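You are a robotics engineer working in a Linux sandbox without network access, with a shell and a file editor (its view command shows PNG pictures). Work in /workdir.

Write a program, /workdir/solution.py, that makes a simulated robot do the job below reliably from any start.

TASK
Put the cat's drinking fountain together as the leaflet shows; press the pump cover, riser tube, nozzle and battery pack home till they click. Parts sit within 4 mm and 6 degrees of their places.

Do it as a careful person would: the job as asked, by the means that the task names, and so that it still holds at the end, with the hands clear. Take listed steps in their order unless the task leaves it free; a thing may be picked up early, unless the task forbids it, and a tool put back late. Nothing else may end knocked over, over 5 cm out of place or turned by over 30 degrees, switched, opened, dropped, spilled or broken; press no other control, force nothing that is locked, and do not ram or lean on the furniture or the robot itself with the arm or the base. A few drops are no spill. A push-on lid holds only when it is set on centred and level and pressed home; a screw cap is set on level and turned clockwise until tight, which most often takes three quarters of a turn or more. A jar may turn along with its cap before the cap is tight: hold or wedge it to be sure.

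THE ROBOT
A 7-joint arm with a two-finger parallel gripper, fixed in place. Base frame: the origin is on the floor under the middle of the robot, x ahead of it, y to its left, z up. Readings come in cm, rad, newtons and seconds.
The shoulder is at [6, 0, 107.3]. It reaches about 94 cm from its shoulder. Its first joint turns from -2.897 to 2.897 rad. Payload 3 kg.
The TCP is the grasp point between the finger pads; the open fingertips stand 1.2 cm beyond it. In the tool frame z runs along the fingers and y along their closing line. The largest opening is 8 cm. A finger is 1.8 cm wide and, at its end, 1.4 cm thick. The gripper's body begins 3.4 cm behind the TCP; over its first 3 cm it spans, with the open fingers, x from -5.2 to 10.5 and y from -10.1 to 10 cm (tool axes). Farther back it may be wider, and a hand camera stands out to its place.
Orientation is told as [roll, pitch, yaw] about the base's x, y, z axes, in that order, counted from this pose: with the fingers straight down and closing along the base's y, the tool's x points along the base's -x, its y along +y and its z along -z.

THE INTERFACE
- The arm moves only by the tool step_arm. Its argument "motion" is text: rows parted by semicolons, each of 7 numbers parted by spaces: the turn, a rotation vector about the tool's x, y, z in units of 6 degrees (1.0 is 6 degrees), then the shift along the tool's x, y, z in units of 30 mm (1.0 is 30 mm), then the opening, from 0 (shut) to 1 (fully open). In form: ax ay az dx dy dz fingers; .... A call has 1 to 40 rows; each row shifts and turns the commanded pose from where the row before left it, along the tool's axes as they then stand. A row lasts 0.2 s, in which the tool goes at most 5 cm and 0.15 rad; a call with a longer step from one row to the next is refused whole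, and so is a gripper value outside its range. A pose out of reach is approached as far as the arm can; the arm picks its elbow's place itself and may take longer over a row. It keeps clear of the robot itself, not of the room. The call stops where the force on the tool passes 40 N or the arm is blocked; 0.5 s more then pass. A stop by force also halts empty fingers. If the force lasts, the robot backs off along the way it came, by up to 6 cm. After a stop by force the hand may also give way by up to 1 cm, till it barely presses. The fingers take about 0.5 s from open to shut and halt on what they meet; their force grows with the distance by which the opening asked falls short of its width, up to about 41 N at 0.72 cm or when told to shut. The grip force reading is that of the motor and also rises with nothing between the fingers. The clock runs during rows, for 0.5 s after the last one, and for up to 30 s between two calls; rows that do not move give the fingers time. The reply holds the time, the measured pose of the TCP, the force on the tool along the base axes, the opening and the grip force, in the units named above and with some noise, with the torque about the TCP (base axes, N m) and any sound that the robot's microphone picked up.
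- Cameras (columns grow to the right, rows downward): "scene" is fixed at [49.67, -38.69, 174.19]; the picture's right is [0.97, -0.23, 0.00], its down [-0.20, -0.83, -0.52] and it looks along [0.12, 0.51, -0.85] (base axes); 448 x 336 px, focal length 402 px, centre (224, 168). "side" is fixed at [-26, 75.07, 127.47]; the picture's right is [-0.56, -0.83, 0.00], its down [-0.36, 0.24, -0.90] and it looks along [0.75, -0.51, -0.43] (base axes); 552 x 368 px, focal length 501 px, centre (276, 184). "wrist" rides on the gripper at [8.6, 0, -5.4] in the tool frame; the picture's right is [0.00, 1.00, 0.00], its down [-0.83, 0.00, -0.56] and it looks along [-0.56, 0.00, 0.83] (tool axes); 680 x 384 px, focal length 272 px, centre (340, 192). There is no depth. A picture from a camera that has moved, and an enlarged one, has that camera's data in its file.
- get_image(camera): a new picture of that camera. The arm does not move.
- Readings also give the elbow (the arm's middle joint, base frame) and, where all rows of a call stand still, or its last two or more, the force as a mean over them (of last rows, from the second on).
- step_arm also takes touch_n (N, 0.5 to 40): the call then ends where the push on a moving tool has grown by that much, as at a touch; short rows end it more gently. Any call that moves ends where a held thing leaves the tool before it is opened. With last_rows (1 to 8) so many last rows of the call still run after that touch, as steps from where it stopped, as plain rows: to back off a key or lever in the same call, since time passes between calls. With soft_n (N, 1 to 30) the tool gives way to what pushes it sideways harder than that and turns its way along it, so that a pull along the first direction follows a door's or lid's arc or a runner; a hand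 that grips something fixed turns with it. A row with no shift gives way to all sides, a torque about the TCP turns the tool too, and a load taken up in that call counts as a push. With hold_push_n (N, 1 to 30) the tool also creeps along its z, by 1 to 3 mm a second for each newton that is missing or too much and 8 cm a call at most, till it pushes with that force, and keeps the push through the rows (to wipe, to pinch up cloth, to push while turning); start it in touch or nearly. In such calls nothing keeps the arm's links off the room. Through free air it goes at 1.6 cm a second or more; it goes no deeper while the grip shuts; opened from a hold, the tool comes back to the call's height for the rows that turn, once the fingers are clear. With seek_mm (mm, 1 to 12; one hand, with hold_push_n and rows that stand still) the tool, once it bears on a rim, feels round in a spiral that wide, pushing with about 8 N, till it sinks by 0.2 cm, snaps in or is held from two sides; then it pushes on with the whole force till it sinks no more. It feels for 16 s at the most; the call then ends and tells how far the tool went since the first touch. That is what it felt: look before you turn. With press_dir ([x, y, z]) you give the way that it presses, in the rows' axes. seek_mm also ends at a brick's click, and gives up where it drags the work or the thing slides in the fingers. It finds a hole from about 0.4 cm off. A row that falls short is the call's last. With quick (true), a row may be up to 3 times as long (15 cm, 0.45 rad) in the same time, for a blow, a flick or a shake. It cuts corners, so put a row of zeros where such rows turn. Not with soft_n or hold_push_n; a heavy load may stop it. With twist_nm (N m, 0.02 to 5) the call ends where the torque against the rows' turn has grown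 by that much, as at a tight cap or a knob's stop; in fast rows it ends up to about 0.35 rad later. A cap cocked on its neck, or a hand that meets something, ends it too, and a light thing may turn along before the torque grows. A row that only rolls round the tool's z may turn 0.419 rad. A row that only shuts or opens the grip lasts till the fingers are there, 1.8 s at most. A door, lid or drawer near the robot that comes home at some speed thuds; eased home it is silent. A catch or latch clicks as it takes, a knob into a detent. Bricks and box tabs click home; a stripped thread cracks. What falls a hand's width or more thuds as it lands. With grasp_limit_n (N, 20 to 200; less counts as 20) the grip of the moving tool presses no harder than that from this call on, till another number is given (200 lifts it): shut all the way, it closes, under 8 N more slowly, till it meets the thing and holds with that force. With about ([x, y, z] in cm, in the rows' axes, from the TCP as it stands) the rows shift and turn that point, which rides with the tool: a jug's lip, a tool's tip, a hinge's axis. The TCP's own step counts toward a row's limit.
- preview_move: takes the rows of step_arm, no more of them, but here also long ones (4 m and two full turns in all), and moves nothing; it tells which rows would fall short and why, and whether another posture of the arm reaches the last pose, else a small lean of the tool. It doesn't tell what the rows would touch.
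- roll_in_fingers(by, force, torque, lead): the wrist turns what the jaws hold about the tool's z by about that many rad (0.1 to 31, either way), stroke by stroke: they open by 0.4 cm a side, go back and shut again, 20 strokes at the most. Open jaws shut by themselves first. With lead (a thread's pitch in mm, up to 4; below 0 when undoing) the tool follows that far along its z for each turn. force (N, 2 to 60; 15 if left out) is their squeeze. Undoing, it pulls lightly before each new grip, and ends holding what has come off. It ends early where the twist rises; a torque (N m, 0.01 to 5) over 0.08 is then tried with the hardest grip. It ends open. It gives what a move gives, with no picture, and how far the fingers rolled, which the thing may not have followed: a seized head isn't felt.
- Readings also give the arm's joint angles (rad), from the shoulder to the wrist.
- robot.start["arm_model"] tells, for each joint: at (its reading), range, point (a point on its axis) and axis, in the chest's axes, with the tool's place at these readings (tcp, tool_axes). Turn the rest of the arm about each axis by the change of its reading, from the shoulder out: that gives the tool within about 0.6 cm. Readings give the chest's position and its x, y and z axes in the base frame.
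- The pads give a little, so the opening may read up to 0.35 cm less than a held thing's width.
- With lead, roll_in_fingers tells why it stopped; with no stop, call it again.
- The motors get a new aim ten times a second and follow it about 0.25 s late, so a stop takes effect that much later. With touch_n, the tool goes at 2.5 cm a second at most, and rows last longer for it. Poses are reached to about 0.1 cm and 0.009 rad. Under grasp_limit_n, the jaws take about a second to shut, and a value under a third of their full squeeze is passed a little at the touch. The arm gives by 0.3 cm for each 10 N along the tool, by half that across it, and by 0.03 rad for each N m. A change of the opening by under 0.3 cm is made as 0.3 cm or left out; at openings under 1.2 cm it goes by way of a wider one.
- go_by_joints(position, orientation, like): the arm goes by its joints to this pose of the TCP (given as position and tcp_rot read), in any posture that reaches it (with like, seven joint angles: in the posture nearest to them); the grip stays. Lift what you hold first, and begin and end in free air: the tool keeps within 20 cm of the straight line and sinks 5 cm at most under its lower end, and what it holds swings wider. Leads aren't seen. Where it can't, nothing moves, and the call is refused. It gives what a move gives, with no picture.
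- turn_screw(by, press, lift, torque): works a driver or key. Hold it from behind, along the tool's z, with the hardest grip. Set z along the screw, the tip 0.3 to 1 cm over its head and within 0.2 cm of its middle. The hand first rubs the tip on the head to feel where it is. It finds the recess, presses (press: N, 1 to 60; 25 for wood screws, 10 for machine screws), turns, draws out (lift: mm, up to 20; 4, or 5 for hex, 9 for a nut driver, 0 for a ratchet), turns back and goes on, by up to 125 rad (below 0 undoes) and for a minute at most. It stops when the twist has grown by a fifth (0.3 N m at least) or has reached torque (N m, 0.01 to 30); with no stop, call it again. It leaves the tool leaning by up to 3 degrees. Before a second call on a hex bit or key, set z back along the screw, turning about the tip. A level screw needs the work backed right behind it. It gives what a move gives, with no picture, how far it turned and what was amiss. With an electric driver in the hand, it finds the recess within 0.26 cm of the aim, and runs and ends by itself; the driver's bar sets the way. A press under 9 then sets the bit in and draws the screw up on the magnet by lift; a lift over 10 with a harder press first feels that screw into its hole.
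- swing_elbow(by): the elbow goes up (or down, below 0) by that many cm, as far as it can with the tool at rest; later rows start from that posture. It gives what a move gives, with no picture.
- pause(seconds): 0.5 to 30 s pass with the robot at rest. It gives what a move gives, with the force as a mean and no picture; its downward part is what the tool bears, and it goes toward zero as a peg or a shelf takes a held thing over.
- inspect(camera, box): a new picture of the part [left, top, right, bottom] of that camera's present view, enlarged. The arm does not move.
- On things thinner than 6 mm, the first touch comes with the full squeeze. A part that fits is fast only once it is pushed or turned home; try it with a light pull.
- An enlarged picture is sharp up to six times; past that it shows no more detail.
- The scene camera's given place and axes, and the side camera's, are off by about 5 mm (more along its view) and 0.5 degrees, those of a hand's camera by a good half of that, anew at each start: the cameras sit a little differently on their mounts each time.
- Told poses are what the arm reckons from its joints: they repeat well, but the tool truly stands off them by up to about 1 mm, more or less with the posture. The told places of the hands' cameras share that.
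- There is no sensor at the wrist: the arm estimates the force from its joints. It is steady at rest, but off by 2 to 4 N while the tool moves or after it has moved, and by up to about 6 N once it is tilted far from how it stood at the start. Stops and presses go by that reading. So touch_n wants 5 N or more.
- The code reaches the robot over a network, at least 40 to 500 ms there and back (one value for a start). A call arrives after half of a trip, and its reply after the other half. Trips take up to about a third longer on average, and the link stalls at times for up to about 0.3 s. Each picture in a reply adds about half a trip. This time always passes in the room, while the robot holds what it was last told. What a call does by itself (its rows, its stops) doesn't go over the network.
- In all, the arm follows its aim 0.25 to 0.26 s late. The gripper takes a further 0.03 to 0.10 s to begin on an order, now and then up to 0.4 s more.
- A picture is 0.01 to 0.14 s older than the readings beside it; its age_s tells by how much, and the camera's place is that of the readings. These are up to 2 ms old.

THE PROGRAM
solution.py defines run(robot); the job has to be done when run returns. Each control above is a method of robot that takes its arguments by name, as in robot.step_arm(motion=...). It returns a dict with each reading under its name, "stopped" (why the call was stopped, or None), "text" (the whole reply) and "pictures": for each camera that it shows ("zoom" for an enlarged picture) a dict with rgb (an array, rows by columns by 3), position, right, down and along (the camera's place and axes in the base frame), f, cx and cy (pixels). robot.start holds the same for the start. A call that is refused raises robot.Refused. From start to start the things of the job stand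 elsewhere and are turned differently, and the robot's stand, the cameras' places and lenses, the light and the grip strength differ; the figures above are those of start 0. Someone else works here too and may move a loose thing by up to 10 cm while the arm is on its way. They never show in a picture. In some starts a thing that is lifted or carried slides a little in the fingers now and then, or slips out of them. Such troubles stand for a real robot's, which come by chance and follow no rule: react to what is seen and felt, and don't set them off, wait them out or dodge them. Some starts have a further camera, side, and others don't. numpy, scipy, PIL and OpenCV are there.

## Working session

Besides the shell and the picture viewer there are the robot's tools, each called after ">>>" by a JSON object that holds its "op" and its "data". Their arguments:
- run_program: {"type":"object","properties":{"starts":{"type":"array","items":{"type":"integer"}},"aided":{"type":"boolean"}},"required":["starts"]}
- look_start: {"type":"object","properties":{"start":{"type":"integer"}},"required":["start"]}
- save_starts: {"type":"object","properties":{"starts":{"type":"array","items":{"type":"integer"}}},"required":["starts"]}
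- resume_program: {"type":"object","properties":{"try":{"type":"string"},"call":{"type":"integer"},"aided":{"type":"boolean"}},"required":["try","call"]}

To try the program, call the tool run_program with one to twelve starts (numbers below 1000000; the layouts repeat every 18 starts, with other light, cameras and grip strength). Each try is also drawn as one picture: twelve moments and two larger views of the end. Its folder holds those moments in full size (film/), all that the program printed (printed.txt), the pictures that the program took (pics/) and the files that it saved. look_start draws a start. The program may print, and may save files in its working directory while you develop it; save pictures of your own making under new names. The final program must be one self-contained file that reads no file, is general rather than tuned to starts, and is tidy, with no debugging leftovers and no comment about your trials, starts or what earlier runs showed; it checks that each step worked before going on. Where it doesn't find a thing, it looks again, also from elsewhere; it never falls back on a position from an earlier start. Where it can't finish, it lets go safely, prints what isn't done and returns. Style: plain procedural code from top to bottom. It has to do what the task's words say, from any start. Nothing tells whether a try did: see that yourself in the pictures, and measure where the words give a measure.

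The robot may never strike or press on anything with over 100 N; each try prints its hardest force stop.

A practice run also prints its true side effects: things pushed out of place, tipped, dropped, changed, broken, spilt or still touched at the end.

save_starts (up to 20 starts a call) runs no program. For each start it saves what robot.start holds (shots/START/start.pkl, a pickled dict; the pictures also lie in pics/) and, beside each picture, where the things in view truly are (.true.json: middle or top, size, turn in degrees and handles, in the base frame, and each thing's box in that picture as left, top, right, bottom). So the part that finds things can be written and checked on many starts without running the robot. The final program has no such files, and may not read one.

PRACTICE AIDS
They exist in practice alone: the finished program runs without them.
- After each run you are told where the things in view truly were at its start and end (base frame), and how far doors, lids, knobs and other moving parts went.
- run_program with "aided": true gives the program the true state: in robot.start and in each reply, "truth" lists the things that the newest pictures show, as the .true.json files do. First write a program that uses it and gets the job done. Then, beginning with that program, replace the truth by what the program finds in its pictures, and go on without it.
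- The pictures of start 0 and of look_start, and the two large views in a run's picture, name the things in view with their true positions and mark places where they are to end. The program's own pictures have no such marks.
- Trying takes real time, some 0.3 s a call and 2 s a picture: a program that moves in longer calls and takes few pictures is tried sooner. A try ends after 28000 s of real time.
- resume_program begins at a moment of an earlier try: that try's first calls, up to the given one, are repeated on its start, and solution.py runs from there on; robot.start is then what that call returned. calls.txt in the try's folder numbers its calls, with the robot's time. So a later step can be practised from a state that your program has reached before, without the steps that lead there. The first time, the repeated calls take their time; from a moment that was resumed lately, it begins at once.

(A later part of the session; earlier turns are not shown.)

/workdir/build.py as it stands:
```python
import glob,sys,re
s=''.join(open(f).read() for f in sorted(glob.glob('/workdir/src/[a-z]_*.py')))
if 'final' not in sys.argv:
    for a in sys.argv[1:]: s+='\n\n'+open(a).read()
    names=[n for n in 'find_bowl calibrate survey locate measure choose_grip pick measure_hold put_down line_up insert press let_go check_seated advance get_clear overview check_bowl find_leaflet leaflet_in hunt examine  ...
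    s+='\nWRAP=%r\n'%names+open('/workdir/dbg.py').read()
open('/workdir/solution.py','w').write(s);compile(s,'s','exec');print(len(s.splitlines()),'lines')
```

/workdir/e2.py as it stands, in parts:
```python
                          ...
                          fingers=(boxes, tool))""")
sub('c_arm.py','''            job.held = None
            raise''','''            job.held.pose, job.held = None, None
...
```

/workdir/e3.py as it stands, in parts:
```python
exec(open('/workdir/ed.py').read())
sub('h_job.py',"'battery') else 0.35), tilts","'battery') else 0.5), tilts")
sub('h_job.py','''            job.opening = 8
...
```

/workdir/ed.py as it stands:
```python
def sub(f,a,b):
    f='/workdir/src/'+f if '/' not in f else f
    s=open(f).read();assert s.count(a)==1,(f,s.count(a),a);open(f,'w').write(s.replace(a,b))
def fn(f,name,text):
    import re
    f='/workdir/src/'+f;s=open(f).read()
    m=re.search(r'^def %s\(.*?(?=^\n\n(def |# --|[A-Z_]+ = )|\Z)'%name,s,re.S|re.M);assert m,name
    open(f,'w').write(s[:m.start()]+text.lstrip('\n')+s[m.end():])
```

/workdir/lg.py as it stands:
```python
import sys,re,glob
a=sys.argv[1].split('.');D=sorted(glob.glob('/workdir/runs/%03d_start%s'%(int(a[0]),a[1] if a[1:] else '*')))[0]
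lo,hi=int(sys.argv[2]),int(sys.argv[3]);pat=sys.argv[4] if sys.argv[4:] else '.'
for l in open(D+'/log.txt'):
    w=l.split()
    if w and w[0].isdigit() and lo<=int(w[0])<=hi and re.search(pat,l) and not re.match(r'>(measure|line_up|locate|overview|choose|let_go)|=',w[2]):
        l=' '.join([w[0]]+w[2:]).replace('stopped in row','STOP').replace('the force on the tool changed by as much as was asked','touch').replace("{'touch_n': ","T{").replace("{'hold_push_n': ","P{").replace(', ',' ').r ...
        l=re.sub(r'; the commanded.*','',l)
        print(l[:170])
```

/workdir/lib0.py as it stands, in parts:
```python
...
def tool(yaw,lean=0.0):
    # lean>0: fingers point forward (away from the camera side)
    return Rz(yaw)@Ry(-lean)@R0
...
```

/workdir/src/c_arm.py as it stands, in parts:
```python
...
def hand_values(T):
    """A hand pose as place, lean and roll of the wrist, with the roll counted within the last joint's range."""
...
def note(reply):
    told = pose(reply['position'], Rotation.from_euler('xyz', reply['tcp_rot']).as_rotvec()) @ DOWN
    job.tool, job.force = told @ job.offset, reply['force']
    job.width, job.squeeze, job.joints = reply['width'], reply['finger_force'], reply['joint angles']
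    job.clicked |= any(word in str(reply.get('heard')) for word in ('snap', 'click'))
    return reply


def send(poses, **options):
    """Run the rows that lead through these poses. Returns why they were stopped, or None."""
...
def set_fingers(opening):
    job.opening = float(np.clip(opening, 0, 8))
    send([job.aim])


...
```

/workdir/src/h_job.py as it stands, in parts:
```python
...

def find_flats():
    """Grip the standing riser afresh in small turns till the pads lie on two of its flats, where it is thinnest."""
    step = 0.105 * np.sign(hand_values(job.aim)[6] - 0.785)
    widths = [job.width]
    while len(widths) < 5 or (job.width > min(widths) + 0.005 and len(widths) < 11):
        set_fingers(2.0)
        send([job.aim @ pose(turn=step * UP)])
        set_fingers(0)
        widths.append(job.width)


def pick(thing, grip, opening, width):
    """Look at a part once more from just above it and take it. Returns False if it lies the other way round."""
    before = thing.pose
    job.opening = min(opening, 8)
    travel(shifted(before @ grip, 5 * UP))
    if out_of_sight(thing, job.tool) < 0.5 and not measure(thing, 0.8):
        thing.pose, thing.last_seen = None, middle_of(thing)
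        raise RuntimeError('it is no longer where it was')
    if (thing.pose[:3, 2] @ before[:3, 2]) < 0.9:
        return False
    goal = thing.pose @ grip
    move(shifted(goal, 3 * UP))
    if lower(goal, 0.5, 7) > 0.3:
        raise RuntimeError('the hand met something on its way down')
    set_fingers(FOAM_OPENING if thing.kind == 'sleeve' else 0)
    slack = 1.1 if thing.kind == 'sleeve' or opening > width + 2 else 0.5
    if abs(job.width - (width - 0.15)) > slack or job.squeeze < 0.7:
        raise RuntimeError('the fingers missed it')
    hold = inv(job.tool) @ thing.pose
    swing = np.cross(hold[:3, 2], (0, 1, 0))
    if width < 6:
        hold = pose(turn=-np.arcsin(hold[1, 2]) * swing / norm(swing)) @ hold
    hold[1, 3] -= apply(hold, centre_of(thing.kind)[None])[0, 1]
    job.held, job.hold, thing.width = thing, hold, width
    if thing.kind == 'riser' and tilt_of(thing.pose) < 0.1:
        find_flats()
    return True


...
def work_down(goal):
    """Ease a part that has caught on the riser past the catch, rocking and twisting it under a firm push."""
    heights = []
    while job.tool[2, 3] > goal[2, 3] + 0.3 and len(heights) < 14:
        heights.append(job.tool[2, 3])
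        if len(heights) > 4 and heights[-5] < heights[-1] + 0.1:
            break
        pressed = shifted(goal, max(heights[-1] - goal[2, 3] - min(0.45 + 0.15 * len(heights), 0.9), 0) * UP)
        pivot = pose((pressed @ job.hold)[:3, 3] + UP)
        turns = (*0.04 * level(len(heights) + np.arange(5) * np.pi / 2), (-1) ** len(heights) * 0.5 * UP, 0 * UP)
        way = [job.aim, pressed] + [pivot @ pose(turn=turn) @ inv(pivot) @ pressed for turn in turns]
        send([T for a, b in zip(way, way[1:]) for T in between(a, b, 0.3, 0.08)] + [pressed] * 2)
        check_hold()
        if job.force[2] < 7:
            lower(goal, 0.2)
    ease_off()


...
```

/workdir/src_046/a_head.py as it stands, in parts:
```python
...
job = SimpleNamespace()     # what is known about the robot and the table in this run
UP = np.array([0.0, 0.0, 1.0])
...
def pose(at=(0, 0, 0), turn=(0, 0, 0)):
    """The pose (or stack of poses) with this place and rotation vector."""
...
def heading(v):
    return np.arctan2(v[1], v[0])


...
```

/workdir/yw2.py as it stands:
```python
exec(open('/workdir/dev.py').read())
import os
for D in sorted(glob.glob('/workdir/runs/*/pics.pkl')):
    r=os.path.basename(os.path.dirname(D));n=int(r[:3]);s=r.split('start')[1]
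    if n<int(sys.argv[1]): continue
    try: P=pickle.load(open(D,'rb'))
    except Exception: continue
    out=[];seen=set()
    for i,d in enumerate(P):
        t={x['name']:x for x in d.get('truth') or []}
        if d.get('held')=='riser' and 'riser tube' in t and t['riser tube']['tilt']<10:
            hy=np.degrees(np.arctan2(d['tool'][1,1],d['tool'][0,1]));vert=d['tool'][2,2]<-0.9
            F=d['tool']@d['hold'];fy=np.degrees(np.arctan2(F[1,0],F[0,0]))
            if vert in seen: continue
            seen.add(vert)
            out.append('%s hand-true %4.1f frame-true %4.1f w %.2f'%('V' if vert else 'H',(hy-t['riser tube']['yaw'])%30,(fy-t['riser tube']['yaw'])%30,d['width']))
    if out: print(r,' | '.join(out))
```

```bash
cd /workdir && python3 lg.py 55.1 216 280 | cut -c1-170; cat ed.py; cat rep.py
```

```text
216 step 1 [-14.72 44.48 80.58] [0.007 -0.001 2.829] F [0.2 0.2 -0.5] w 1.99 0.1 Q 1.7 0.4 0.3 2.4 -0.3 0.4 -0.6
217 step 1 [-14.69 44.41 80.62] [0.002 -0.005 2.941] F [0.6 1.4 0.4] w 1.99 0.0 Q 1.7 0.4 0.3 2.4 -0.3 0.4 -0.7
218 step 1 [-14.71 44.44 80.63] [0.002 -0.005 2.931] F [-0.1 1.6 0.7] w 1.38 32.7 Q 1.7 0.4 0.3 2.4 -0.3 0.4 -0.7
219 step 1 [-14.71 44.44 80.63] [0.002 -0.005 2.931] F [-0.2 1.6 0.5] w 1.98 0.0 Q 1.7 0.4 0.3 2.4 -0.3 0.4 -0.7
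220 step 1 [-14.71 44.43 80.63] [0.002 -0.005 3.04] F [-0.6 0.8 0.5] w 1.98 0.1 Q 1.6 0.4 0.3 2.4 -0.3 0.4 -0.8
221 step 1 [-14.7 44.42 80.62] [0.002 -0.005 3.04] F [-0.8 0.9 0.6] w 1.35 33.0 Q 1.6 0.4 0.3 2.4 -0.3 0.4 -0.8
222 step 1 [-14.7 44.42 80.62] [0.002 -0.005 3.04] F [-0.6 0.8 0.3] w 1.95 0.0 Q 1.6 0.4 0.3 2.4 -0.3 0.4 -0.8
223 step 1 [-14.71 44.42 80.63] [0.002 -0.003 -3.138] F [-1.1 0.7 0.7] w 1.95 0.0 Q 1.6 0.4 0.4 2.4 -0.3 0.4 -0.9
224 step 1 [-14.71 44.41 80.62] [0.002 -0.003 -3.14] F [-1.0 0.7 0.5] w 1.38 33.3 Q 1.6 0.4 0.4 2.4 -0.3 0.4 -0.9
225 step 3 [-14.72 44.4 83.05] [0.002 -0.005 -3.14] F [-0.4 -0.6 -0.2] w 1.38 33.3 Q 1.6 0.3 0.4 2.4 -0.3 0.4 -0.9
226 step 1 [-14.63 44.45 83.3] [0.002 -0.003 -3.14] F [-0.2 -1.0 -0.5] w 1.38 33.0 Q 1.6 0.3 0.4 2.4 -0.3 0.4 -0.9
226 >insert riser
228 step 2 [-14.68 44.42 91.19] [0.002 0.005 -3.138] F [-0.9 1.1 -0.6] w 1.38 32.8 Q 1.5 0.1 0.5 2.4 -0.1 0.6 -1.1
229 step 15 [25.29 63.07 91.26] [0.0 -0.002 1.265] F [-0.1 1.1 -1.0] w 1.38 33.3 Q 1.3 0.5 -0.0 1.8 0.0 0.9 0.0
230 step 6 T{8} [25.23 63.13 88.38] [-0.002 -0.002 1.26] F [0.5 1.0 0.1] w 1.38 32.8 Q 1.3 0.6 -0.0 1.8 0.0 0.8 0.0
231 fit#46 riser q0.83 d [ 0.02 -0.01 -0.15] [ 0 1. -0.] ERR [-0.09 -0.04 0.02] tilt 0.8/0
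231 fit#46 cover q0.71 d [-0.08 0.08 0 ] [0 0 0.] ERR [-0.13 -0.02 0.02] tilt 0.0/0
232 step 1 [25.14 63.08 87.63] [-0.002 -0.016 1.26] F [0.3 1.0 -0.2] w 1.38 33.1 Q 1.3 0.6 -0.0 1.8 0.0 0.8 0.0
233 step 1 [25.21 62.94 87.45] [0.0 -0.014 1.259] F [0.3 0.7 -0.6] w 1.38 33.1 Q 1.3 0.6 -0.0 1.8 0.0 0.8 0.0
233 >bring_home riser
234 step 10 T{6} [25.25 63.02 85.64] [0.0 -0.009 1.258] F [1.3 -0.1 2.6] w 1.38 32.6 Q 1.3 0.6 -0.0 1.8 0.0 0.7 0.0
235 step 10 P{12} [25.24 63.08 85.6] [0.0 -0.01 1.258] F [1.2 -1.6 11.5] w 1.38 33.0 Q 1.3 0.6 -0.0 1.8 0.0 0.7 0.0
236 step 10 P{17} [25.28 63.1 85.58] [0.002 -0.014 1.258] F [0.2 -1.7 16.5] w 1.38 32.6 Q 1.3 0.6 0.0 1.8 0.0 0.7 0.0
237 step 10 P{22} [25.34 63.13 85.5] [0.002 -0.014 1.258] F [0.5 -2.7 21.5] w 1.38 32.8 snap Q 1.3 0.6 0.0 1.8 0.0 0.7 0.0
238 step 1 [25.28 63.1 85.48] [0.002 -0.018 1.258] F [0.3 -1.1 11.4] w 1.38 32.4 Q 1.3 0.6 0.0 1.8 0.0 0.7 0.0
239 step 1 [25.28 63.09 85.49] [0.0 -0.018 1.258] F [0.7 1.7 6.1] w 1.38 33.4 Q 1.3 0.6 0.0 1.8 -0.0 0.7 0.0
240 step 1 [25.28 63.07 85.49] [0.0 -0.018 1.258] F [0.7 1.8 4.4] w 1.38 33.0 Q 1.3 0.6 0.0 1.8 -0.0 0.7 0.0
241 step 1 [25.28 63.03 85.5] [0.0 -0.018 1.258] F [1.0 1.9 2.8] w 1.38 32.9 Q 1.3 0.6 0.0 1.8 -0.0 0.7 0.0
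242 step 1 [25.2 62.97 85.39] [0.005 -0.01 1.258] F [-0.3 0.0 0.2] w 2.68 0.0 Q 1.3 0.6 0.0 1.8 0.0 0.7 0.0
243 step 3 [25.19 62.99 87.93] [0.005 -0.01 1.258] F [-0.9 0.2 -1.0] w 2.68 0.1 Q 1.3 0.6 0.0 1.8 0.0 0.8 0.0
244 step 2 [25.22 62.97 91.97] [0.005 -0.01 1.258] F [-0.6 1.4 0.0] w 2.68 0.0 Q 1.3 0.5 0.0 1.8 -0.0 0.9 0.0
244 >check_seated riser
245 step 1 [25.21 62.98 91.96] [0.005 -0.01 1.258] F [-0.7 1.5 0.1] w 7.96 0.1 Q 1.3 0.5 0.0 1.8 -0.0 0.9 0.0
246 fit#47 riser q0.80 d [-0.01 -0.11 0.01] [-0.4 0.2 0 ] ERR [-0.13 -0.1 -0.04] tilt 0.5/0
246 fit#47 riser q0.69 d [0.03 0.06 0 ] [0 0 0.] ERR [-0.12 -0.08 -0.05] tilt 0.0/0
246 >confirm basket
248 step 9 [-9.17 67.63 97.86] [0.002 0.176 1.791] F [-0.4 0.4 -0.3] w 7.96 0.0 Q 1.6 0.7 0.2 1.3 -0.1 1.3 0.1
250 fit#49 basket q0.63 d [ 0.01 0 0 ] [0 0 0.] ERR [-0.14 -0.15 -0.03] tilt 0.0/0
250 fit#49 basket q0.56 d [ 0 -0.07 0 ] [0 0 -0.5] ERR [-0.14 -0.22 -0.03] tilt 0.0/0
250 >advance basket
251 grip True ([-10.24 73.28 76.77 -0.0 0.0 0.0 0.7] (3.7 2.2))
251 >pick basket
252 step 6 [-10.38 73.08 81.73] [0.002 0.004 2.498] F [-0.1 0.6 0.1] w 3.75 0.1 Q 1.6 1.0 0.3 1.3 -0.3 0.9 -0.6
253 step 1 [-10.18 73.18 81.7] [0.002 0.002 2.487] F [0.3 0.5 0.4] w 3.75 0.0 Q 1.6 1.0 0.3 1.3 -0.3 0.9 -0.6
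254 fit#50 basket q0.68 d [-0.03 0.16 0 ] [0 0 0.] ERR [-0.16 -0.06 -0.03] tilt 0.0/0
254 fit#50 basket q0.60 d [ 0 0 -0.] [0 0 0.1] ERR [-0.16 -0.07 -0.03] tilt 0.0/0
255 step 1 [-10.2 73.34 79.8] [0.002 -0.002 2.487] F [-0.1 0.3 -0.2] w 3.75 0.1 Q 1.6 1.0 0.3 1.2 -0.3 0.9 -0.6
256 step 7 T{7} [-10.26 73.35 76.8] [0.002 -0.004 2.487] F [1.1 1.2 0.0] w 3.75 0.0 Q 1.6 1.1 0.3 1.2 -0.3 0.9 -0.6
257 step 1 [-10.26 73.35 76.8] [0.0 -0.004 2.487] F [1.3 1.1 -0.1] w 2.21 33.1 Q 1.6 1.1 0.3 1.2 -0.3 0.9 -0.6
258 step 3 [-10.22 73.37 79.31] [0.002 -0.004 2.487] F [-0.3 0.8 -1.3] w 2.21 33.0 Q 1.6 1.0 0.3 1.2 -0.3 0.9 -0.6
258 >insert basket
260 step 3 [-10.24 73.33 91.18] [0.002 -0.002 2.487] F [-0.7 -0.3 -0.6] w 2.21 32.2 Q 1.6 0.8 0.3 1.3 -0.3 1.1 -0.6
261 step 12 [25.26 62.93 91.18] [-0.002 -0.007 1.0] F [0.6 0.2 -0.7] w 2.21 32.6 Q 1.3 0.5 0.0 1.8 -0.0 0.8 0.3
262 step 2 T{8} [25.18 62.86 90.61] [-0.002 -0.003 1.0] F [-0.7 -0.2 -0.3] w 2.21 32.9 Q 1.3 0.5 0.0 1.8 -0.0 0.8 0.3
263 fit#51 basket q0.71 d [ 0.01 0.01 -0.02] [-0.2 -0.1 0.1] ERR [-0.12 -0.05 0.0] tilt 0.1/0
264 step 1 [25.18 62.88 89.91] [-0.002 -0.003 1.0] F [-0.3 -0.1 0.0] w 2.21 32.7 Q 1.3 0.5 0.0 1.8 -0.0 0.8 0.3
265 fit#52 basket q0.71 d [ 0 0 -0.] [0 0 -0.] ERR [-0.11 -0.02 -0.02] tilt 0.1/0
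266 step 1 [25.18 62.87 89.92] [-0.002 -0.003 1.0] F [-0.3 -0.1 -0.4] w 2.21 33.2 Q 1.3 0.5 0.0 1.8 -0.0 0.8 0.3
266 >bring_home basket
267 step 35 T{6} [25.27 63.0 88.61] [-0.002 -0.003 0.992] F [1.0 0.1 0.7] w 2.21 32.8 STOP 11: touch
268 step 28 T{6} [25.23 62.99 88.62] [-0.002 -0.003 0.992] F [0.8 1.0 0.1] w 2.21 32.7 STOP 4: touch
268 >work_down
269 step 24 [25.25 62.98 88.58] [-0.006 -0.014 0.993] F [0.5 0.8 8.9] w 2.21 33.7 Q 1.3 0.5 -0.0 1.8 -0.0 0.8 0.3
270 step 22 [25.23 63.05 88.57] [-0.007 -0.011 1.002] F [1.1 -0.9 12.9] w 2.21 33.0 Q 1.3 0.6 -0.0 1.8 -0.0 0.8 0.3
271 step 22 [25.24 62.95 87.66] [-0.007 0.0 1.0] F [-1.0 0.4 0.6] w 2.21 32.8 Q 1.3 0.6 -0.0 1.8 0.0 0.8 0.3
272 step 23 T{6} [25.3 62.88 83.05] [-0.007 0.0 1.0] F [0.8 1.1 -0.6] w 2.21 33.2 Q 1.3 0.7 -0.0 1.8 0.0 0.7 0.3
273 step 1 [25.24 62.98 83.01] [-0.007 0.0 1.0] F [0.6 0.8 -0.4] w 3.49 0.0 Q 1.3 0.7 -0.0 1.8 0.0 0.7 0.3
274 step 3 [25.25 62.92 85.51] [-0.007 0.0 1.0] F [0.5 1.2 -0.7] w 3.49 0.1 Q 1.3 0.6 -0.0 1.8 -0.0 0.8 0.3
275 step 2 [25.23 62.87 89.5] [-0.007 0.002 1.0] F [0.0 -0.5 -0.7] w 3.49 0.1 Q 1.3 0.5 -0.0 1.8 -0.0 0.8 0.3
275 >check_seated basket
276 step 1 [25.23 62.9 89.51] [-0.007 0.002 1.0] F [0.1 -0.1 -0.8] w 7.98 0.1 Q 1.3 0.5 -0.0 1.8 -0.0 0.8 0.3
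277 fit#53 basket q0.67 d [ 0.2 0.09 -0.03] [0 0.1 0.1] ERR [-0.12 0.02 -0.06] tilt 0.1/0
277 fit#53 basket q0.65 d [0 0 -0.] [0 0 -0.] ERR [-0.12 0.01 -0.03] tilt 0.0/0
def sub(f,a,b):
    f='/workdir/src/'+f if '/' not in f else f
    s=open(f).read();assert s.count(a)==1,(f,s.count(a),a);open(f,'w').write(s.replace(a,b))
def fn(f,name,text):
    import re
    f='/workdir/src/'+f;s=open(f).read()
    m=re.search(r'^def %s\(.*?(?=^\n\n(def |# --|[A-Z_]+ = )|\Z)'%name,s,re.S|re.M);assert m,name
    open(f,'w').write(s[:m.start()]+text.lstrip('\n')+s[m.end():])
# rep.py run... : short account of a run
exec(open('/workdir/dev.py').read())
import re,os
SEAT=dict(pump=76.3,impeller=77.1,sleeve=76.7,cover=78.4,riser=82.7,basket=81.1,filter=80.5,dish=82.8,flower=84.7,nozzle=86.5)
def rep(r,verbose=True):
    D=rundir(r)
    if not os.path.exists(D+'/log.txt'): print('==',os.path.basename(D),'NO LOG',open(D+'/printed.txt').read()[-300:]);return
    L=open(D+'/log.txt').read().splitlines();print('==',os.path.basename(D),open(D+'/printed.txt').read().strip().splitlines()[-2:])
    cur='';out=[];n={};last=''
    for l in L:
        w=l.split()
        if len(w)>2 and w[2]=='>locate': cur=w[3];out.append([w[0],cur,[]])
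        elif not out: 
            if len(w)>2 and w[2] in('!','REFUSED'): print(l[:150])
        elif len(w)>2:
            if 'seek_mm' in l: out[-1][2].append('seek')
            if w[2][0]=='!' and l.split('!')[1]!=last: last=l.split('!')[1];out[-1][2].append('%s!%s'%(w[0],last[:60]))
            if w[2] in('>line_up','>put_down','>survey','REFUSED','>work_down','>hunt','>examine'): out[-1][2].append(w[2].strip('>'));last=''
            if 'thud' in l: out[-1][2].append('THUD@'+w[0])
    for c,k,e in out:
        if e not in(['line_up'],['line_up','work_down']) and not(e==['put_down'] and k in('riser','battery')): print('  ',c,k,re.sub(r'(L ){4,}','L*many ',' '.join(e).replace('line_up','L')+' '))
if __name__=='__main__':
    for r in sys.argv[1:]:
        for k in ([r] if '.' in r else sorted(['%s.%s'%(r,d.split('start')[-1]) for d in glob.glob('/workdir/runs/%03d_*'%int(r))],key=lambda x:int(x.split('.')[1]))): rep(k)
```

```bash
cd /workdir && cat x_fl.py; cat x_sl.py | head -30; ls runs/055_start13/ ; head -3 runs/055_start13/calls.txt
```

```text
def run(robot):
    job.robot, job.offset, job.mount_error, job.clicked = robot, np.eye(4), np.eye(4), False
    note(robot.start);job.aim, job.opening, job.held,job.hold,job.leaflet,job.things,job.table = job.tool, 0, None,None,None,[],74
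    job.shoulder=np.array([6,0,107.3])
    def T():
        t=robot.get_image(camera='wrist')['truth'];x=[x for x in t if x['name']=='riser tube'][0];return x['centre'],x['yaw'],x['tilt']
    first=job.aim
    for k in range(10):
        set_fingers(2.0)
        send([first@pose(turn=np.radians(5*k)*UP)])
        set_fingers(0)
        w=[job.width]
        for _ in range(3): send([job.aim]);w.append(job.width)
        hy=np.degrees(heading(job.tool[:3,1]));t=T() if k%2 else t if k else T()
        print(k,'%.1f'%((hy-t[1])%30),w,job.squeeze,t)
def run(robot):
    job.robot, job.offset, job.mount_error, job.clicked = robot, np.eye(4), np.eye(4), False
    note(robot.start);job.aim, job.opening, job.held,job.hold,job.leaflet,job.things,job.table = job.tool, 0, None,None,None,[],74
    job.shoulder=np.array([6,0,107.3])
    def T():
        t=robot.get_image(camera='wrist')['truth'];return [(x['centre'],x['tilt'],x['size']) for x in t if x['name'] in('foam sleeve','pump cover')]
    print(T())
    for z in (82.8,82.2,81.4):
        lower(shifted(job.aim,(z-job.aim[2,3])*UP),0.2,6);print(job.tool[:3,3].round(2),job.width,job.squeeze,job.force,T())
    set_fingers(1.8);print(T());rise(3);print(T())
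calls.txt
film
film.png
log.txt
pics
pics.pkl
printed.txt
solution.py
1 0.1 s preview_move
2 1.9 s step_arm
3 2.1 s get_image
```

```bash
cd /workdir && cat > x_fl.py <<'E'
def run(robot):
    job.robot, job.offset, job.mount_error, job.clicked = robot, np.eye(4), np.eye(4), False
    note(robot.start);job.aim, job.opening, job.held,job.hold,job.leaflet,job.things,job.table = job.tool, 0, None,None,None,[],74
    job.shoulder=np.array([6,0,107.3])
    def T():
        t=robot.get_image(camera='wrist')['truth'];x=[x for x in t if x['name']=='riser tube'][0];return x['centre'],x['yaw'],x['tilt']
    first=job.aim
    for mode in ({},{'grasp_limit_n':20}):
        out=[]
        for k in list(range(0,15))+list(range(15,0,-1)):
            set_fingers(2.0)
            send([first@pose(turn=np.radians(6*k)*UP)])
            job.opening=0
            st=send([job.aim],**mode)
            out.append('%.2f%s'%(job.width,'!' if st else ''))
            if k%15==0:
                hy=np.degrees(heading(job.tool[:3,1]));t=T();out.append('(%.0f t%s)'%((hy-t[1])%30,t[2]))
        print(mode,' '.join(out))
E
python3 build.py x_fl.py
```

```text
1736 lines
```

>>> {"op": "resume_program", "data": {"try": "055_start13", "call": 194, "aided": true}}

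```text
start 13: the program ran to its end; ended at 432 s after 184 calls; force stops 0; side effects: wj riser is still touched; picture: runs/056_start13/film.png
truly, at the start (base frame, cm): cat fountain bowl middle [43.4, 17.7, 78.2], turned 41.0 degrees; fountain pump middle [54.0, 29.9, 75.3], turned 109.0 degrees; impeller middle [36.9, 33.8, 75.3], turned 157.0 degrees; foam sleeve middle [22.9, 39.6, 75.7], turned 170.0 degrees; filter basket middle [34.1, 51.7, 75.7], turned 14.0 degrees; carbon filter middle [78.5, -10.8, 74.8], turned -19.0 degrees; carbon filter middle [60.5, -7.2, 74.8], turned -117.0 degrees; carbon filter middle [69.1, -9.5, 74.8], turned 27.0 degrees; steel drinking dish middle [88.7, 5.0, 75.1], turned -77.0 degrees; flower spout middle [65.4, 27.5, 74.8], turned 5.0 degrees; pump cover middle [62.3, 39.5, 75.6], turned 130.0 degrees; riser tube middle [51.4, 43.4, 74.9], turned -86.0 degrees; nozzle middle [74.2, 14.1, 74.8], turned 135.0 degrees; battery pack middle [52.6, 5.0, 75.0], turned 33.0 degrees; small drying block middle [29.9, 30.6, 74.8], turned -45.0 degrees
truly, at the end (base frame, cm): cat fountain bowl middle [43.4, 17.7, 78.2], turned 41.0 degrees; fountain pump middle [42.1, 16.6, 76.3], turned 135.0 degrees; impeller middle [42.1, 16.6, 77.1], turned 116.0 degrees; foam sleeve middle [42.1, 16.5, 76.7], turned 120.0 degrees; filter basket middle [34.1, 51.7, 75.7], turned 14.0 degrees; carbon filter middle [78.5, -10.8, 74.8], turned -19.0 degrees; carbon filter middle [60.5, -7.2, 74.8], turned -117.0 degrees; carbon filter middle [69.1, -9.5, 74.8], turned 27.0 degrees; steel drinking dish middle [88.7, 5.0, 75.1], turned -77.0 degrees; flower spout middle [65.4, 27.5, 74.8], turned 5.0 degrees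; pump cover middle [42.1, 16.6, 78.4], turned 126.0 degrees; riser tube middle [8.4, 45.9, 77.8], turned 109.0 degrees; nozzle middle [74.2, 14.1, 74.8], turned 135.0 degrees; battery pack middle [52.6, 5.0, 75.0], turned 33.0 degrees; small drying block middle [29.9, 30.6, 74.8], turned -45.0 degrees
{} 1.39 (22 t0) 1.34 1.39 1.41 1.41 1.39 1.34 1.39 1.39 1.41 1.34 1.39 1.41 1.41 1.39 1.34 (15 t0) 1.36 1.39 1.39 1.41 1.39 1.34 1.39 1.41 1.41 1.39 1.34 1.39 1.41 1.41
{'grasp_limit_n': 20} 1.39 (8 t0) 1.41 1.41 1.36 1.36 1.39 1.41 1.41 1.36 1.36 1.39 1.41 1.39 1.36 1.36 1.39 (6 t0) 1.36 1.36 1.39 1.41 1.39 1.34 1.39 1.41 1.41 1.39 1.36 1.39 1.41 1.41
calls 184 pics 0 cpu 0 t 432.2
```

```bash
cd /workdir && cat > /tmp/e.py <<'E'
exec(open('/workdir/ed.py').read())
fn('h_job.py','find_flats','''
def find_flats():
    """Grip the standing riser afresh in small turns till the pads lie on two of its flats, where it is thinner."""
    step = 0.105 * np.sign(hand_values(job.aim)[6] - 0.785)
    widest = job.width
    for _ in range(10):
        set_fingers(2.0)
        send([job.aim @ pose(turn=step * UP)])
        if set_fingers(0) is None:
            if job.width < widest - 0.025:
                return
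            widest = max(widest, job.width)
''')
sub('c_arm.py','''    job.opening = float(np.clip(opening, 0, 8))
    send([job.aim])''','''    job.opening = float(np.clip(opening, 0, 8))
    return send([job.aim])''')
fn('c_arm.py','check_hold','''
def gripping(width):
    """Whether the fingers bear on something of about this width. A low force is read again, since foam gives way."""
    for _ in range(3):
        if job.squeeze < 0.6:
            send([job.aim])
    return job.squeeze >= 0.6 and job.width > 0.5 * width


def check_hold():
    if job.held:
        job.held.last_seen = job.tool[:3, 3]
        if not gripping(job.held.width):
            job.held.pose, job.held = None, None
            raise RuntimeError('it slipped out of the fingers')
''')
sub('h_job.py',"if abs(job.width - (width - 0.15)) > slack or job.squeeze < 0.7:","if not gripping(width) or abs(job.width - (width - 0.15)) > slack:")
E
python3 /tmp/e.py && python3 build.py
```

```text
1726 lines
```

>>> {"op": "run_program", "data": {"starts": [0,2,3,4,5,6,7,11], "aided": true}}

```text
start 0: the program ran to its end; ended at 991 s after 602 calls; force stops 0; side effects: none; picture: runs/057_start0/film.png
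truly, at the start (base frame, cm): cat fountain bowl middle [59.8, 24.8, 78.2], turned -45.0 degrees; fountain pump middle [46.7, 36.2, 75.3], turned 128.0 degrees; impeller middle [37.1, 40.9, 75.3], turned -83.0 degrees; foam sleeve middle [32.5, 49.1, 75.7], turned -138.0 degrees; filter basket middle [41.8, 59.5, 75.7], turned 44.0 degrees; carbon filter middle [49.4, 8.5, 74.8], turned 63.0 degrees; carbon filter middle [66.6, 0.7, 74.8], turned 65.0 degrees; carbon filter middle [70.5, 9.5, 74.8], turned -153.0 degrees; steel drinking dish middle [88.8, 14.0, 75.1], turned -29.0 degrees; flower spout middle [74.4, -5.2, 74.8], turned -25.0 degrees; pump cover middle [46.9, 16.8, 75.6], turned 134.0 degrees; riser tube middle [38.7, 21.7, 74.9], turned -172.0 degrees; nozzle middle [76.3, 27.5, 74.8], turned -49.0 degrees; battery pack middle [56.1, -2.9, 75.0], turned -145.0 degrees
truly, at the end (base frame, cm): cat fountain bowl middle [59.8, 24.8, 78.2], turned -45.0 degrees; fountain pump middle [58.6, 26.0, 76.3], turned 176.0 degrees; impeller middle [58.6, 26.0, 77.1], turned -71.0 degrees; foam sleeve middle [58.5, 26.0, 76.7], turned -165.0 degrees; filter basket middle [58.6, 26.0, 81.1], turned -44.0 degrees; carbon filter middle [54.3, 27.0, 80.6], turned 34.0 degrees; carbon filter middle [59.9, 21.6, 80.6], turned 5.0 degrees; carbon filter middle [61.8, 29.2, 80.6], turned -123.0 degrees; steel drinking dish middle [58.7, 25.9, 82.8], turned -14.0 degrees; flower spout middle [58.6, 26.1, 84.7], turned 4.0 degrees; pump cover middle [58.6, 26.0, 78.4], turned 153.0 degrees; riser tube middle [58.6, 26.0, 82.7], turned 16.0 degrees; nozzle middle [58.6, 26.0, 86.5], turned -64.0 degrees; battery pack middle [65.9, 18.7, 78.1], turned 135.0 degrees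; fountain leaflet middle [77.8, 50.8, 87.3], turned -46.0 degrees; small drying block middle [33.4, 34.2, 74.8], turned -45.0 degrees
The impeller: the fingers missed it.
The fountain is put together.
calls 602 pics 132 cpu 110 t 990.7

start 2: the program ran to its end; ended at 685 s after 550 calls; force stops 1, the hardest at 40 N; side effects: none; picture: runs/057_start2/film.png
truly, at the start (base frame, cm): cat fountain bowl middle [49.9, -24.4, 78.2], turned -90.0 degrees; fountain pump middle [47.3, 7.9, 75.3], turned -15.0 degrees; impeller middle [47.4, -0.9, 75.3], turned 99.0 degrees; foam sleeve middle [35.0, -10.6, 75.7], turned -13.0 degrees; filter basket middle [59.4, -2.1, 75.7], turned 90.0 degrees; carbon filter middle [34.0, -48.7, 74.8], turned 32.0 degrees; carbon filter middle [62.8, -44.9, 74.8], turned 43.0 degrees; carbon filter middle [33.0, -60.4, 74.8], turned -59.0 degrees; steel drinking dish middle [49.0, -51.1, 75.1], turned 179.0 degrees; flower spout middle [32.3, -37.3, 74.8], turned -167.0 degrees; pump cover middle [53.5, 14.8, 75.6], turned -23.0 degrees; riser tube middle [44.0, -7.5, 74.9], turned 125.0 degrees; nozzle middle [32.9, -26.6, 74.8], turned -174.0 degrees; battery pack middle [64.1, -61.0, 75.0], turned 157.0 degrees; small drying block middle [37.8, 0.5, 74.8], turned -90.0 degrees
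truly, at the end (base frame, cm): cat fountain bowl middle [49.9, -24.5, 78.2], turned -91.0 degrees; fountain pump middle [50.0, -22.7, 76.3], turned -59.0 degrees; impeller middle [50.0, -22.7, 77.1], turned 28.0 degrees; foam sleeve middle [49.9, -22.7, 76.7], turned -28.0 degrees; filter basket middle [50.0, -22.7, 81.1], turned 30.0 degrees; carbon filter middle [47.8, -18.8, 80.5], turned 32.0 degrees; carbon filter middle [54.5, -22.7, 80.5], turned 80.0 degrees; steel drinking dish middle [50.0, -22.7, 82.8], turned -134.0 degrees; flower spout middle [50.0, -22.7, 84.7], turned -134.0 degrees; pump cover middle [50.0, -22.7, 78.4], turned -65.0 degrees; riser tube middle [50.0, -22.7, 82.7], turned 0.0 degrees; nozzle middle [50.0, -22.7, 86.5], turned -174.0 degrees; battery pack middle [49.8, -33.1, 78.1], turned 90.0 degrees; fountain leaflet middle [81.1, -34.0, 87.3], turned -90.0 degrees; small drying block middle [37.8, 0.5, 74.8], turned -90.0 degrees
The battery: it slipped out of the fingers.
The fountain is put together.
calls 550 pics 123 cpu 77 t 684.8

start 3: the program ran to its end; ended at 643 s after 484 calls; force stops 0; side effects: none; picture: runs/057_start3/film.png
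truly, at the start (base frame, cm): cat fountain bowl middle [31.6, 54.0, 78.2], turned 2.0 degrees; fountain pump middle [-4.7, 36.8, 75.3], turned 93.0 degrees; impeller middle [12.3, 35.4, 75.3], turned -34.0 degrees; foam sleeve middle [13.7, 46.9, 75.7], turned 86.0 degrees; filter basket middle [-0.9, 61.1, 75.7], turned -178.0 degrees; carbon filter middle [28.8, 69.3, 74.8], turned 75.0 degrees; carbon filter middle [37.7, 36.7, 74.8], turned -70.0 degrees; carbon filter middle [54.9, 39.7, 74.8], turned -51.0 degrees; steel drinking dish middle [62.6, 61.9, 75.1], turned 93.0 degrees; flower spout middle [65.0, 38.5, 74.8], turned -121.0 degrees; pump cover middle [21.3, 37.8, 75.6], turned 46.0 degrees; riser tube middle [-15.4, 43.6, 74.9], turned 44.0 degrees; nozzle middle [45.8, 57.0, 74.8], turned -88.0 degrees; battery pack middle [48.2, 42.6, 75.0], turned 91.0 degrees
truly, at the end (base frame, cm): cat fountain bowl middle [31.4, 54.4, 78.2], turned 1.0 degrees; fountain pump middle [29.6, 54.3, 76.3], turned 42.0 degrees; impeller middle [29.7, 54.3, 77.1], turned -57.0 degrees; foam sleeve middle [29.6, 54.4, 76.7], turned 103.0 degrees; filter basket middle [29.6, 54.3, 81.1], turned 126.0 degrees; carbon filter middle [26.0, 51.7, 80.5], turned 159.0 degrees; carbon filter middle [33.8, 52.5, 80.5], turned -153.0 degrees; carbon filter middle [29.1, 58.7, 80.5], turned 41.0 degrees; steel drinking dish middle [29.6, 54.2, 82.8], turned 114.0 degrees; flower spout middle [29.6, 54.3, 84.7], turned -89.0 degrees; pump cover middle [29.6, 54.3, 78.4], turned 24.0 degrees; riser tube middle [29.6, 54.3, 82.7], turned 57.0 degrees; nozzle middle [29.6, 54.3, 86.5], turned 154.0 degrees; battery pack middle [40.0, 54.7, 78.1], turned -178.0 degrees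; fountain leaflet middle [29.2, 86.5, 87.3], turned 4.0 degrees; small drying block middle [4.5, 42.8, 74.8], turned 0.0 degrees
The fountain is put together.
calls 484 pics 104 cpu 55 t 643.4

start 4: the program ran to its end; ended at 590 s after 472 calls; force stops 0; side effects: none; picture: runs/057_start4/film.png
truly, at the start (base frame, cm): cat fountain bowl middle [11.3, 58.8, 78.2], turned 7.0 degrees; fountain pump middle [41.1, 52.0, 75.3], turned 2.0 degrees; impeller middle [30.5, 48.8, 75.3], turned -179.0 degrees; foam sleeve middle [21.7, 43.3, 75.7], turned -109.0 degrees; filter basket middle [-13.4, 61.8, 75.7], turned 123.0 degrees; carbon filter middle [36.9, 67.4, 74.8], turned -93.0 degrees; carbon filter middle [40.8, 45.9, 74.8], turned 17.0 degrees; carbon filter middle [65.5, 45.2, 74.8], turned 106.0 degrees; steel drinking dish middle [58.1, 65.8, 75.1], turned 4.0 degrees; flower spout middle [50.3, 40.8, 74.8], turned -78.0 degrees; pump cover middle [-6.6, 38.6, 75.6], turned -18.0 degrees; riser tube middle [7.0, 37.6, 74.9], turned 151.0 degrees; nozzle middle [42.1, 35.5, 74.8], turned -9.0 degrees; battery pack middle [71.2, 59.1, 75.0], turned 87.0 degrees
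truly, at the end (base frame, cm): cat fountain bowl middle [11.3, 58.8, 78.2], turned 7.0 degrees; fountain pump middle [9.6, 58.5, 76.3], turned 20.0 degrees; impeller middle [9.5, 58.5, 77.1], turned -158.0 degrees; foam sleeve middle [9.5, 58.5, 76.7], turned -104.0 degrees; filter basket middle [9.6, 58.6, 81.1], turned 127.0 degrees; carbon filter middle [9.1, 63.0, 80.5], turned -56.0 degrees; carbon filter middle [6.0, 55.9, 80.6], turned 174.0 degrees; carbon filter middle [13.8, 56.9, 80.6], turned 53.0 degrees; steel drinking dish middle [9.6, 58.5, 82.8], turned 40.0 degrees; flower spout middle [9.6, 58.5, 84.7], turned -42.0 degrees; pump cover middle [9.6, 58.5, 78.4], turned -41.0 degrees; riser tube middle [9.6, 58.5, 82.7], turned 38.0 degrees; nozzle middle [9.6, 58.5, 86.5], turned 28.0 degrees; battery pack middle [19.9, 59.8, 78.1], turned 7.0 degrees; fountain leaflet middle [25.2, 84.3, 87.3], turned -2.0 degrees; small drying block middle [4.5, 42.8, 74.8], turned 0.0 degrees
The fountain is put together.
calls 472 pics 105 cpu 47 t 589.7

start 5: the program ran to its end; ended at 689 s after 551 calls; force stops 0; side effects: none; picture: runs/057_start5/film.png
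truly, at the start (base frame, cm): cat fountain bowl middle [21.6, 55.9, 78.2], turned 1.0 degrees; fountain pump middle [17.9, 42.4, 75.3], turned 31.0 degrees; impeller middle [3.2, 39.1, 75.3], turned -96.0 degrees; foam sleeve middle [12.4, 70.3, 75.7], turned -76.0 degrees; filter basket middle [-16.8, 61.2, 75.7], turned 119.0 degrees; carbon filter middle [38.7, 38.1, 74.8], turned 40.0 degrees; carbon filter middle [25.4, 35.7, 74.8], turned 10.0 degrees; carbon filter middle [49.7, 40.2, 74.8], turned -93.0 degrees; steel drinking dish middle [60.8, 56.8, 75.1], turned -65.0 degrees; flower spout middle [-0.2, 59.3, 74.8], turned -125.0 degrees; pump cover middle [8.5, 35.1, 75.6], turned 171.0 degrees; riser tube middle [4.9, 47.2, 74.9], turned -50.0 degrees; nozzle middle [53.4, 34.8, 74.8], turned -154.0 degrees; battery pack middle [64.4, 36.4, 75.0], turned 100.0 degrees
truly, at the end (base frame, cm): cat fountain bowl middle [21.6, 55.9, 78.2], turned 1.0 degrees; fountain pump middle [19.8, 56.0, 76.3], turned -140.0 degrees; impeller middle [19.8, 56.0, 77.1], turned -123.0 degrees; foam sleeve middle [19.8, 55.9, 76.7], turned -75.0 degrees; filter basket middle [19.8, 56.0, 81.1], turned 120.0 degrees; carbon filter middle [15.9, 53.8, 80.5], turned -157.0 degrees; carbon filter middle [19.9, 60.6, 80.6], turned 41.0 degrees; carbon filter middle [23.7, 53.8, 80.6], turned 163.0 degrees; steel drinking dish middle [19.8, 56.0, 82.8], turned -30.0 degrees; flower spout middle [19.8, 56.0, 84.7], turned -150.0 degrees; pump cover middle [19.8, 56.0, 78.4], turned 154.0 degrees; riser tube middle [19.8, 56.0, 82.7], turned 28.0 degrees; nozzle middle [19.8, 56.0, 86.5], turned -109.0 degrees; battery pack middle [30.2, 56.1, 78.1], turned -178.0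 degrees; fountain leaflet middle [19.0, 85.7, 87.3], turned 0.0 degrees; small drying block middle [-5.5, 42.8, 74.8], turned 0.0 degrees
The riser: the arm was stopped: stopped in row 14: the arm was blocked (arm near the robot's body); the commanded pose is now the measured one.
The fountain is put together.
calls 551 pics 109 cpu 66 t 688.7

start 6: the program ran to its end; ended at 910 s after 614 calls; force stops 0; side effects: none; picture: runs/057_start6/film.png
truly, at the start (base frame, cm): cat fountain bowl middle [26.0, 50.1, 78.2], turned -175.0 degrees; fountain pump middle [30.6, 33.8, 75.3], turned 39.0 degrees; impeller middle [-1.2, 55.0, 75.3], turned -53.0 degrees; foam sleeve middle [-0.6, 45.6, 75.7], turned 16.0 degrees; filter basket middle [-6.9, 73.5, 75.7], turned -168.0 degrees; carbon filter middle [45.3, 56.3, 74.8], turned -16.0 degrees; carbon filter middle [49.7, 32.2, 74.8], turned 164.0 degrees; carbon filter middle [41.9, 47.6, 74.8], turned -25.0 degrees; steel drinking dish middle [69.9, 51.7, 75.1], turned -103.0 degrees; flower spout middle [60.6, 33.5, 74.8], turned -132.0 degrees; pump cover middle [-15.4, 43.0, 75.6], turned 74.0 degrees; riser tube middle [8.8, 60.6, 74.9], turned -119.0 degrees; nozzle middle [54.2, 61.4, 74.8], turned -123.0 degrees; battery pack middle [39.9, 35.2, 75.0], turned 104.0 degrees; small drying block middle [4.5, 37.8, 74.8], turned 0.0 degrees; fountain leaflet middle [30.1, 80.2, 87.3], turned 3.0 degrees
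truly, at the end (base frame, cm): cat fountain bowl middle [26.0, 50.1, 78.2], turned -175.0 degrees; impeller middle [27.6, 50.2, 77.1], turned -98.0 degrees; foam sleeve middle [27.7, 50.3, 76.7], turned -123.0 degrees; filter basket middle [27.7, 50.3, 81.1], turned -175.0 degrees; carbon filter middle [23.5, 52.2, 80.6], turned -71.0 degrees; carbon filter middle [31.4, 52.9, 80.6], turned -5.0 degrees; steel drinking dish middle [27.6, 50.3, 82.8], turned -83.0 degrees; flower spout middle [27.7, 50.3, 84.7], turned -97.0 degrees; pump cover middle [27.7, 50.2, 78.4], turned 19.0 degrees; riser tube middle [27.7, 50.2, 82.7], turned 64.0 degrees; nozzle middle [27.7, 50.2, 86.5], turned -103.0 degrees; battery pack middle [17.3, 49.4, 78.1], turned -175.0 degrees; small drying block middle [4.5, 37.8, 74.8], turned 0.0 degrees; fountain leaflet middle [30.1, 80.2, 87.3], turned 3.0 degrees
The sleeve: the fingers missed it.
The sleeve: it slipped out of the fingers.
The sleeve: it slipped out of the fingers.
The fountain is put together.
calls 614 pics 139 cpu 90 t 909.7

start 7: the program ran to its end; ended at 691 s after 493 calls; force stops 0; side effects: none; picture: runs/057_start7/film.png
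truly, at the start (base frame, cm): cat fountain bowl middle [55.2, 36.5, 78.2], turned 177.0 degrees; fountain pump middle [35.7, 52.1, 75.3], turned -17.0 degrees; impeller middle [38.1, 46.3, 75.3], turned 147.0 degrees; foam sleeve middle [32.3, 64.7, 75.7], turned -22.0 degrees; filter basket middle [60.9, 58.0, 75.7], turned 174.0 degrees; carbon filter middle [39.4, 13.4, 74.8], turned 3.0 degrees; carbon filter middle [39.4, 22.8, 74.8], turned -109.0 degrees; carbon filter middle [46.8, 13.3, 74.8], turned -22.0 degrees; steel drinking dish middle [68.9, -1.7, 75.1], turned -129.0 degrees; flower spout middle [56.1, 20.6, 74.8], turned 69.0 degrees; pump cover middle [37.2, 32.0, 75.6], turned -166.0 degrees; riser tube middle [44.0, 53.0, 74.9], turned 67.0 degrees; nozzle middle [71.4, 25.9, 74.8], turned -59.0 degrees; battery pack middle [52.0, -6.9, 75.0], turned 94.0 degrees; small drying block middle [42.8, 60.5, 74.8], turned -90.0 degrees
truly, at the end (base frame, cm): cat fountain bowl middle [55.2, 36.5, 78.2], turned 177.0 degrees; fountain pump middle [56.9, 36.4, 76.3], turned -36.0 degrees; foam sleeve middle [57.0, 36.5, 76.7], turned -58.0 degrees; filter basket middle [57.0, 36.4, 81.1], turned 176.0 degrees; carbon filter middle [53.2, 38.9, 80.5], turned 116.0 degrees; carbon filter middle [61.0, 38.4, 80.6], turned -113.0 degrees; carbon filter middle [56.7, 31.9, 80.5], turned 49.0 degrees; steel drinking dish middle [57.0, 36.4, 82.8], turned -88.0 degrees; flower spout middle [56.9, 36.4, 84.7], turned 51.0 degrees; pump cover middle [56.9, 36.4, 78.4], turned -170.0 degrees; riser tube middle [56.9, 36.4, 82.7], turned 55.0 degrees; nozzle middle [56.9, 36.4, 86.5], turned -34.0 degrees; battery pack middle [46.6, 37.0, 78.1], turned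 -3.0 degrees; small drying block middle [42.8, 60.5, 74.8], turned -90.0 degrees; fountain leaflet middle [87.1, 43.1, 87.3], turned -87.0 degrees
The filter: the fingers missed it.
The fountain is put together.
calls 493 pics 107 cpu 62 t 691.3

start 11: the program ran to its end; ended at 594 s after 503 calls; force stops 0; side effects: none; picture: runs/057_start11/film.png
truly, at the start (base frame, cm): cat fountain bowl middle [18.8, 56.8, 78.2], turned -93.0 degrees; fountain pump middle [-19.0, 42.5, 75.3], turned -164.0 degrees; impeller middle [-22.0, 48.6, 75.3], turned -129.0 degrees; foam sleeve middle [3.1, 59.9, 75.7], turned -168.0 degrees; filter basket middle [-16.6, 63.9, 75.7], turned 43.0 degrees; carbon filter middle [27.9, 77.0, 74.8], turned -112.0 degrees; carbon filter middle [58.1, 48.8, 74.8], turned 13.0 degrees; carbon filter middle [52.8, 38.8, 74.8], turned -157.0 degrees; steel drinking dish middle [45.6, 67.8, 75.1], turned 60.0 degrees; flower spout middle [68.8, 52.7, 74.8], turned -105.0 degrees; pump cover middle [0.8, 40.1, 75.6], turned -127.0 degrees; riser tube middle [-7.3, 42.5, 74.9], turned -152.0 degrees; nozzle middle [45.8, 48.6, 74.8], turned -90.0 degrees; battery pack middle [43.5, 42.1, 75.0], turned 75.0 degrees; small drying block middle [-5.5, 47.8, 74.8], turned 0.0 degrees
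truly, at the end (base frame, cm): cat fountain bowl middle [18.8, 56.8, 78.2], turned -93.0 degrees; fountain pump middle [18.8, 58.6, 76.3], turned 165.0 degrees; impeller middle [18.8, 58.6, 77.1], turned -167.0 degrees; foam sleeve middle [18.9, 58.6, 76.7], turned -123.0 degrees; filter basket middle [18.7, 58.6, 81.1], turned 27.0 degrees; carbon filter middle [16.2, 54.8, 80.5], turned -160.0 degrees; carbon filter middle [16.6, 62.6, 80.5], turned 85.0 degrees; carbon filter middle [23.2, 58.4, 80.5], turned 155.0 degrees; steel drinking dish middle [18.6, 58.6, 82.8], turned 87.0 degrees; flower spout middle [18.8, 58.6, 84.7], turned -78.0 degrees; pump cover middle [18.8, 58.6, 78.4], turned -159.0 degrees; riser tube middle [18.8, 58.6, 82.7], turned 60.0 degrees; nozzle middle [18.8, 58.6, 86.5], turned -78.0 degrees; battery pack middle [18.4, 48.2, 78.1], turned 88.0 degrees; small drying block middle [-5.5, 47.8, 74.8], turned 0.0 degrees; fountain leaflet middle [17.6, 92.1, 87.3], turned 2.0 degrees
The fountain is put together.
calls 503 pics 109 cpu 56 t 593.6
```

```bash
cd /workdir; python3 rep.py 57; for s in 0 2 3 4 5 6 7 11; do f=runs/057_start$s/log.txt; awk -v f=$s '/>(pick|insert|put_down|bring_home|work_down|find_flats|let_go|get_clear|confirm|examine|hunt)/{s=$3" "$4} /passed its limit|blocked|thud|REFUSED/{print f, s, $1}' $f; done; python3 yw2.py 57
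```

```text
== 057_start0 ['The fountain is put together.', 'calls 602 pics 132 cpu 110 t 990.7']
   60 impeller 71! the fingers missed it 
   77 impeller examine hunt examine examine put_down 
   131 impeller examine put_down 
   159 impeller examine L 
   271 riser examine L 
   407 dish L seek 
   537 battery examine put_down 
== 057_start2 ['The fountain is put together.', 'calls 550 pics 123 cpu 77 t 684.8']
   175 riser examine put_down 
   204 riser examine L 
   451 battery examine put_down 
   479 battery 490! it slipped out of the fingers 
   496 battery hunt examine L 
== 057_start3 ['The fountain is put together.', 'calls 484 pics 104 cpu 55 t 643.4']
   167 riser examine L 
   314 dish L seek 
   419 battery examine put_down 
   447 battery L seek 
== 057_start4 ['The fountain is put together.', 'calls 472 pics 105 cpu 47 t 589.7']
   429 battery examine L seek 
== 057_start5 ['The fountain is put together.', 'calls 551 pics 109 cpu 66 t 688.7']
   171 riser examine 193! the arm was stopped: stopped in row 14: the arm was blocked 
   198 riser examine put_down 
   238 riser examine L 
   484 battery  
   516 battery L seek 
== 057_start6 ['The fountain is put together.', 'calls 614 pics 139 cpu 90 t 909.7']
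   143 sleeve 156! the fingers missed it 
   162 sleeve examine hunt examine 199! it slipped out of the fingers 
   205 sleeve hunt examine 233! it slipped out of the fingers 
   239 sleeve hunt examine L 
   525 battery  
   560 battery examine L 
== 057_start7 ['The fountain is put together.', 'calls 493 pics 107 cpu 62 t 691.3']
   169 riser examine L 
   233 filter 243! the fingers missed it 
   249 filter examine hunt examine L 
   425 battery  
== 057_start11 ['The fountain is put together.', 'calls 503 pics 109 cpu 56 t 593.6']
   172 riser examine put_down 
   205 riser examine L 
   439 battery  
   470 battery L seek 
2 >bring_home dish 361
5 >pick riser 193
5 >pick riser 193
5 >pick riser 193
057_start0 H hand-true 15.4 frame-true 15.3 w 1.28 | V hand-true 15.4 frame-true 15.4 w 1.34
057_start11 H hand-true 14.8 frame-true 14.6 w 1.29 | V hand-true 11.5 frame-true 11.3 w 1.37
057_start2 H hand-true 15.7 frame-true 15.3 w 1.30 | V hand-true 14.8 frame-true 14.8 w 1.35
057_start3 H hand-true  2.1 frame-true  2.1 w 1.30 | V hand-true 11.6 frame-true 11.5 w 1.37
057_start4 H hand-true 15.0 frame-true 14.9 w 1.29 | V hand-true 13.5 frame-true 13.6 w 1.36
057_start5 H hand-true 14.4 frame-true 14.9 w 1.30 | V hand-true 15.0 frame-true 15.0 w 1.35
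057_start6 H hand-true  3.6 frame-true  3.7 w 1.29 | V hand-true 14.7 frame-true 15.0 w 1.34
057_start7 H hand-true 15.5 frame-true 15.3 w 1.28 | V hand-true 14.9 frame-true 15.1 w 1.34
```

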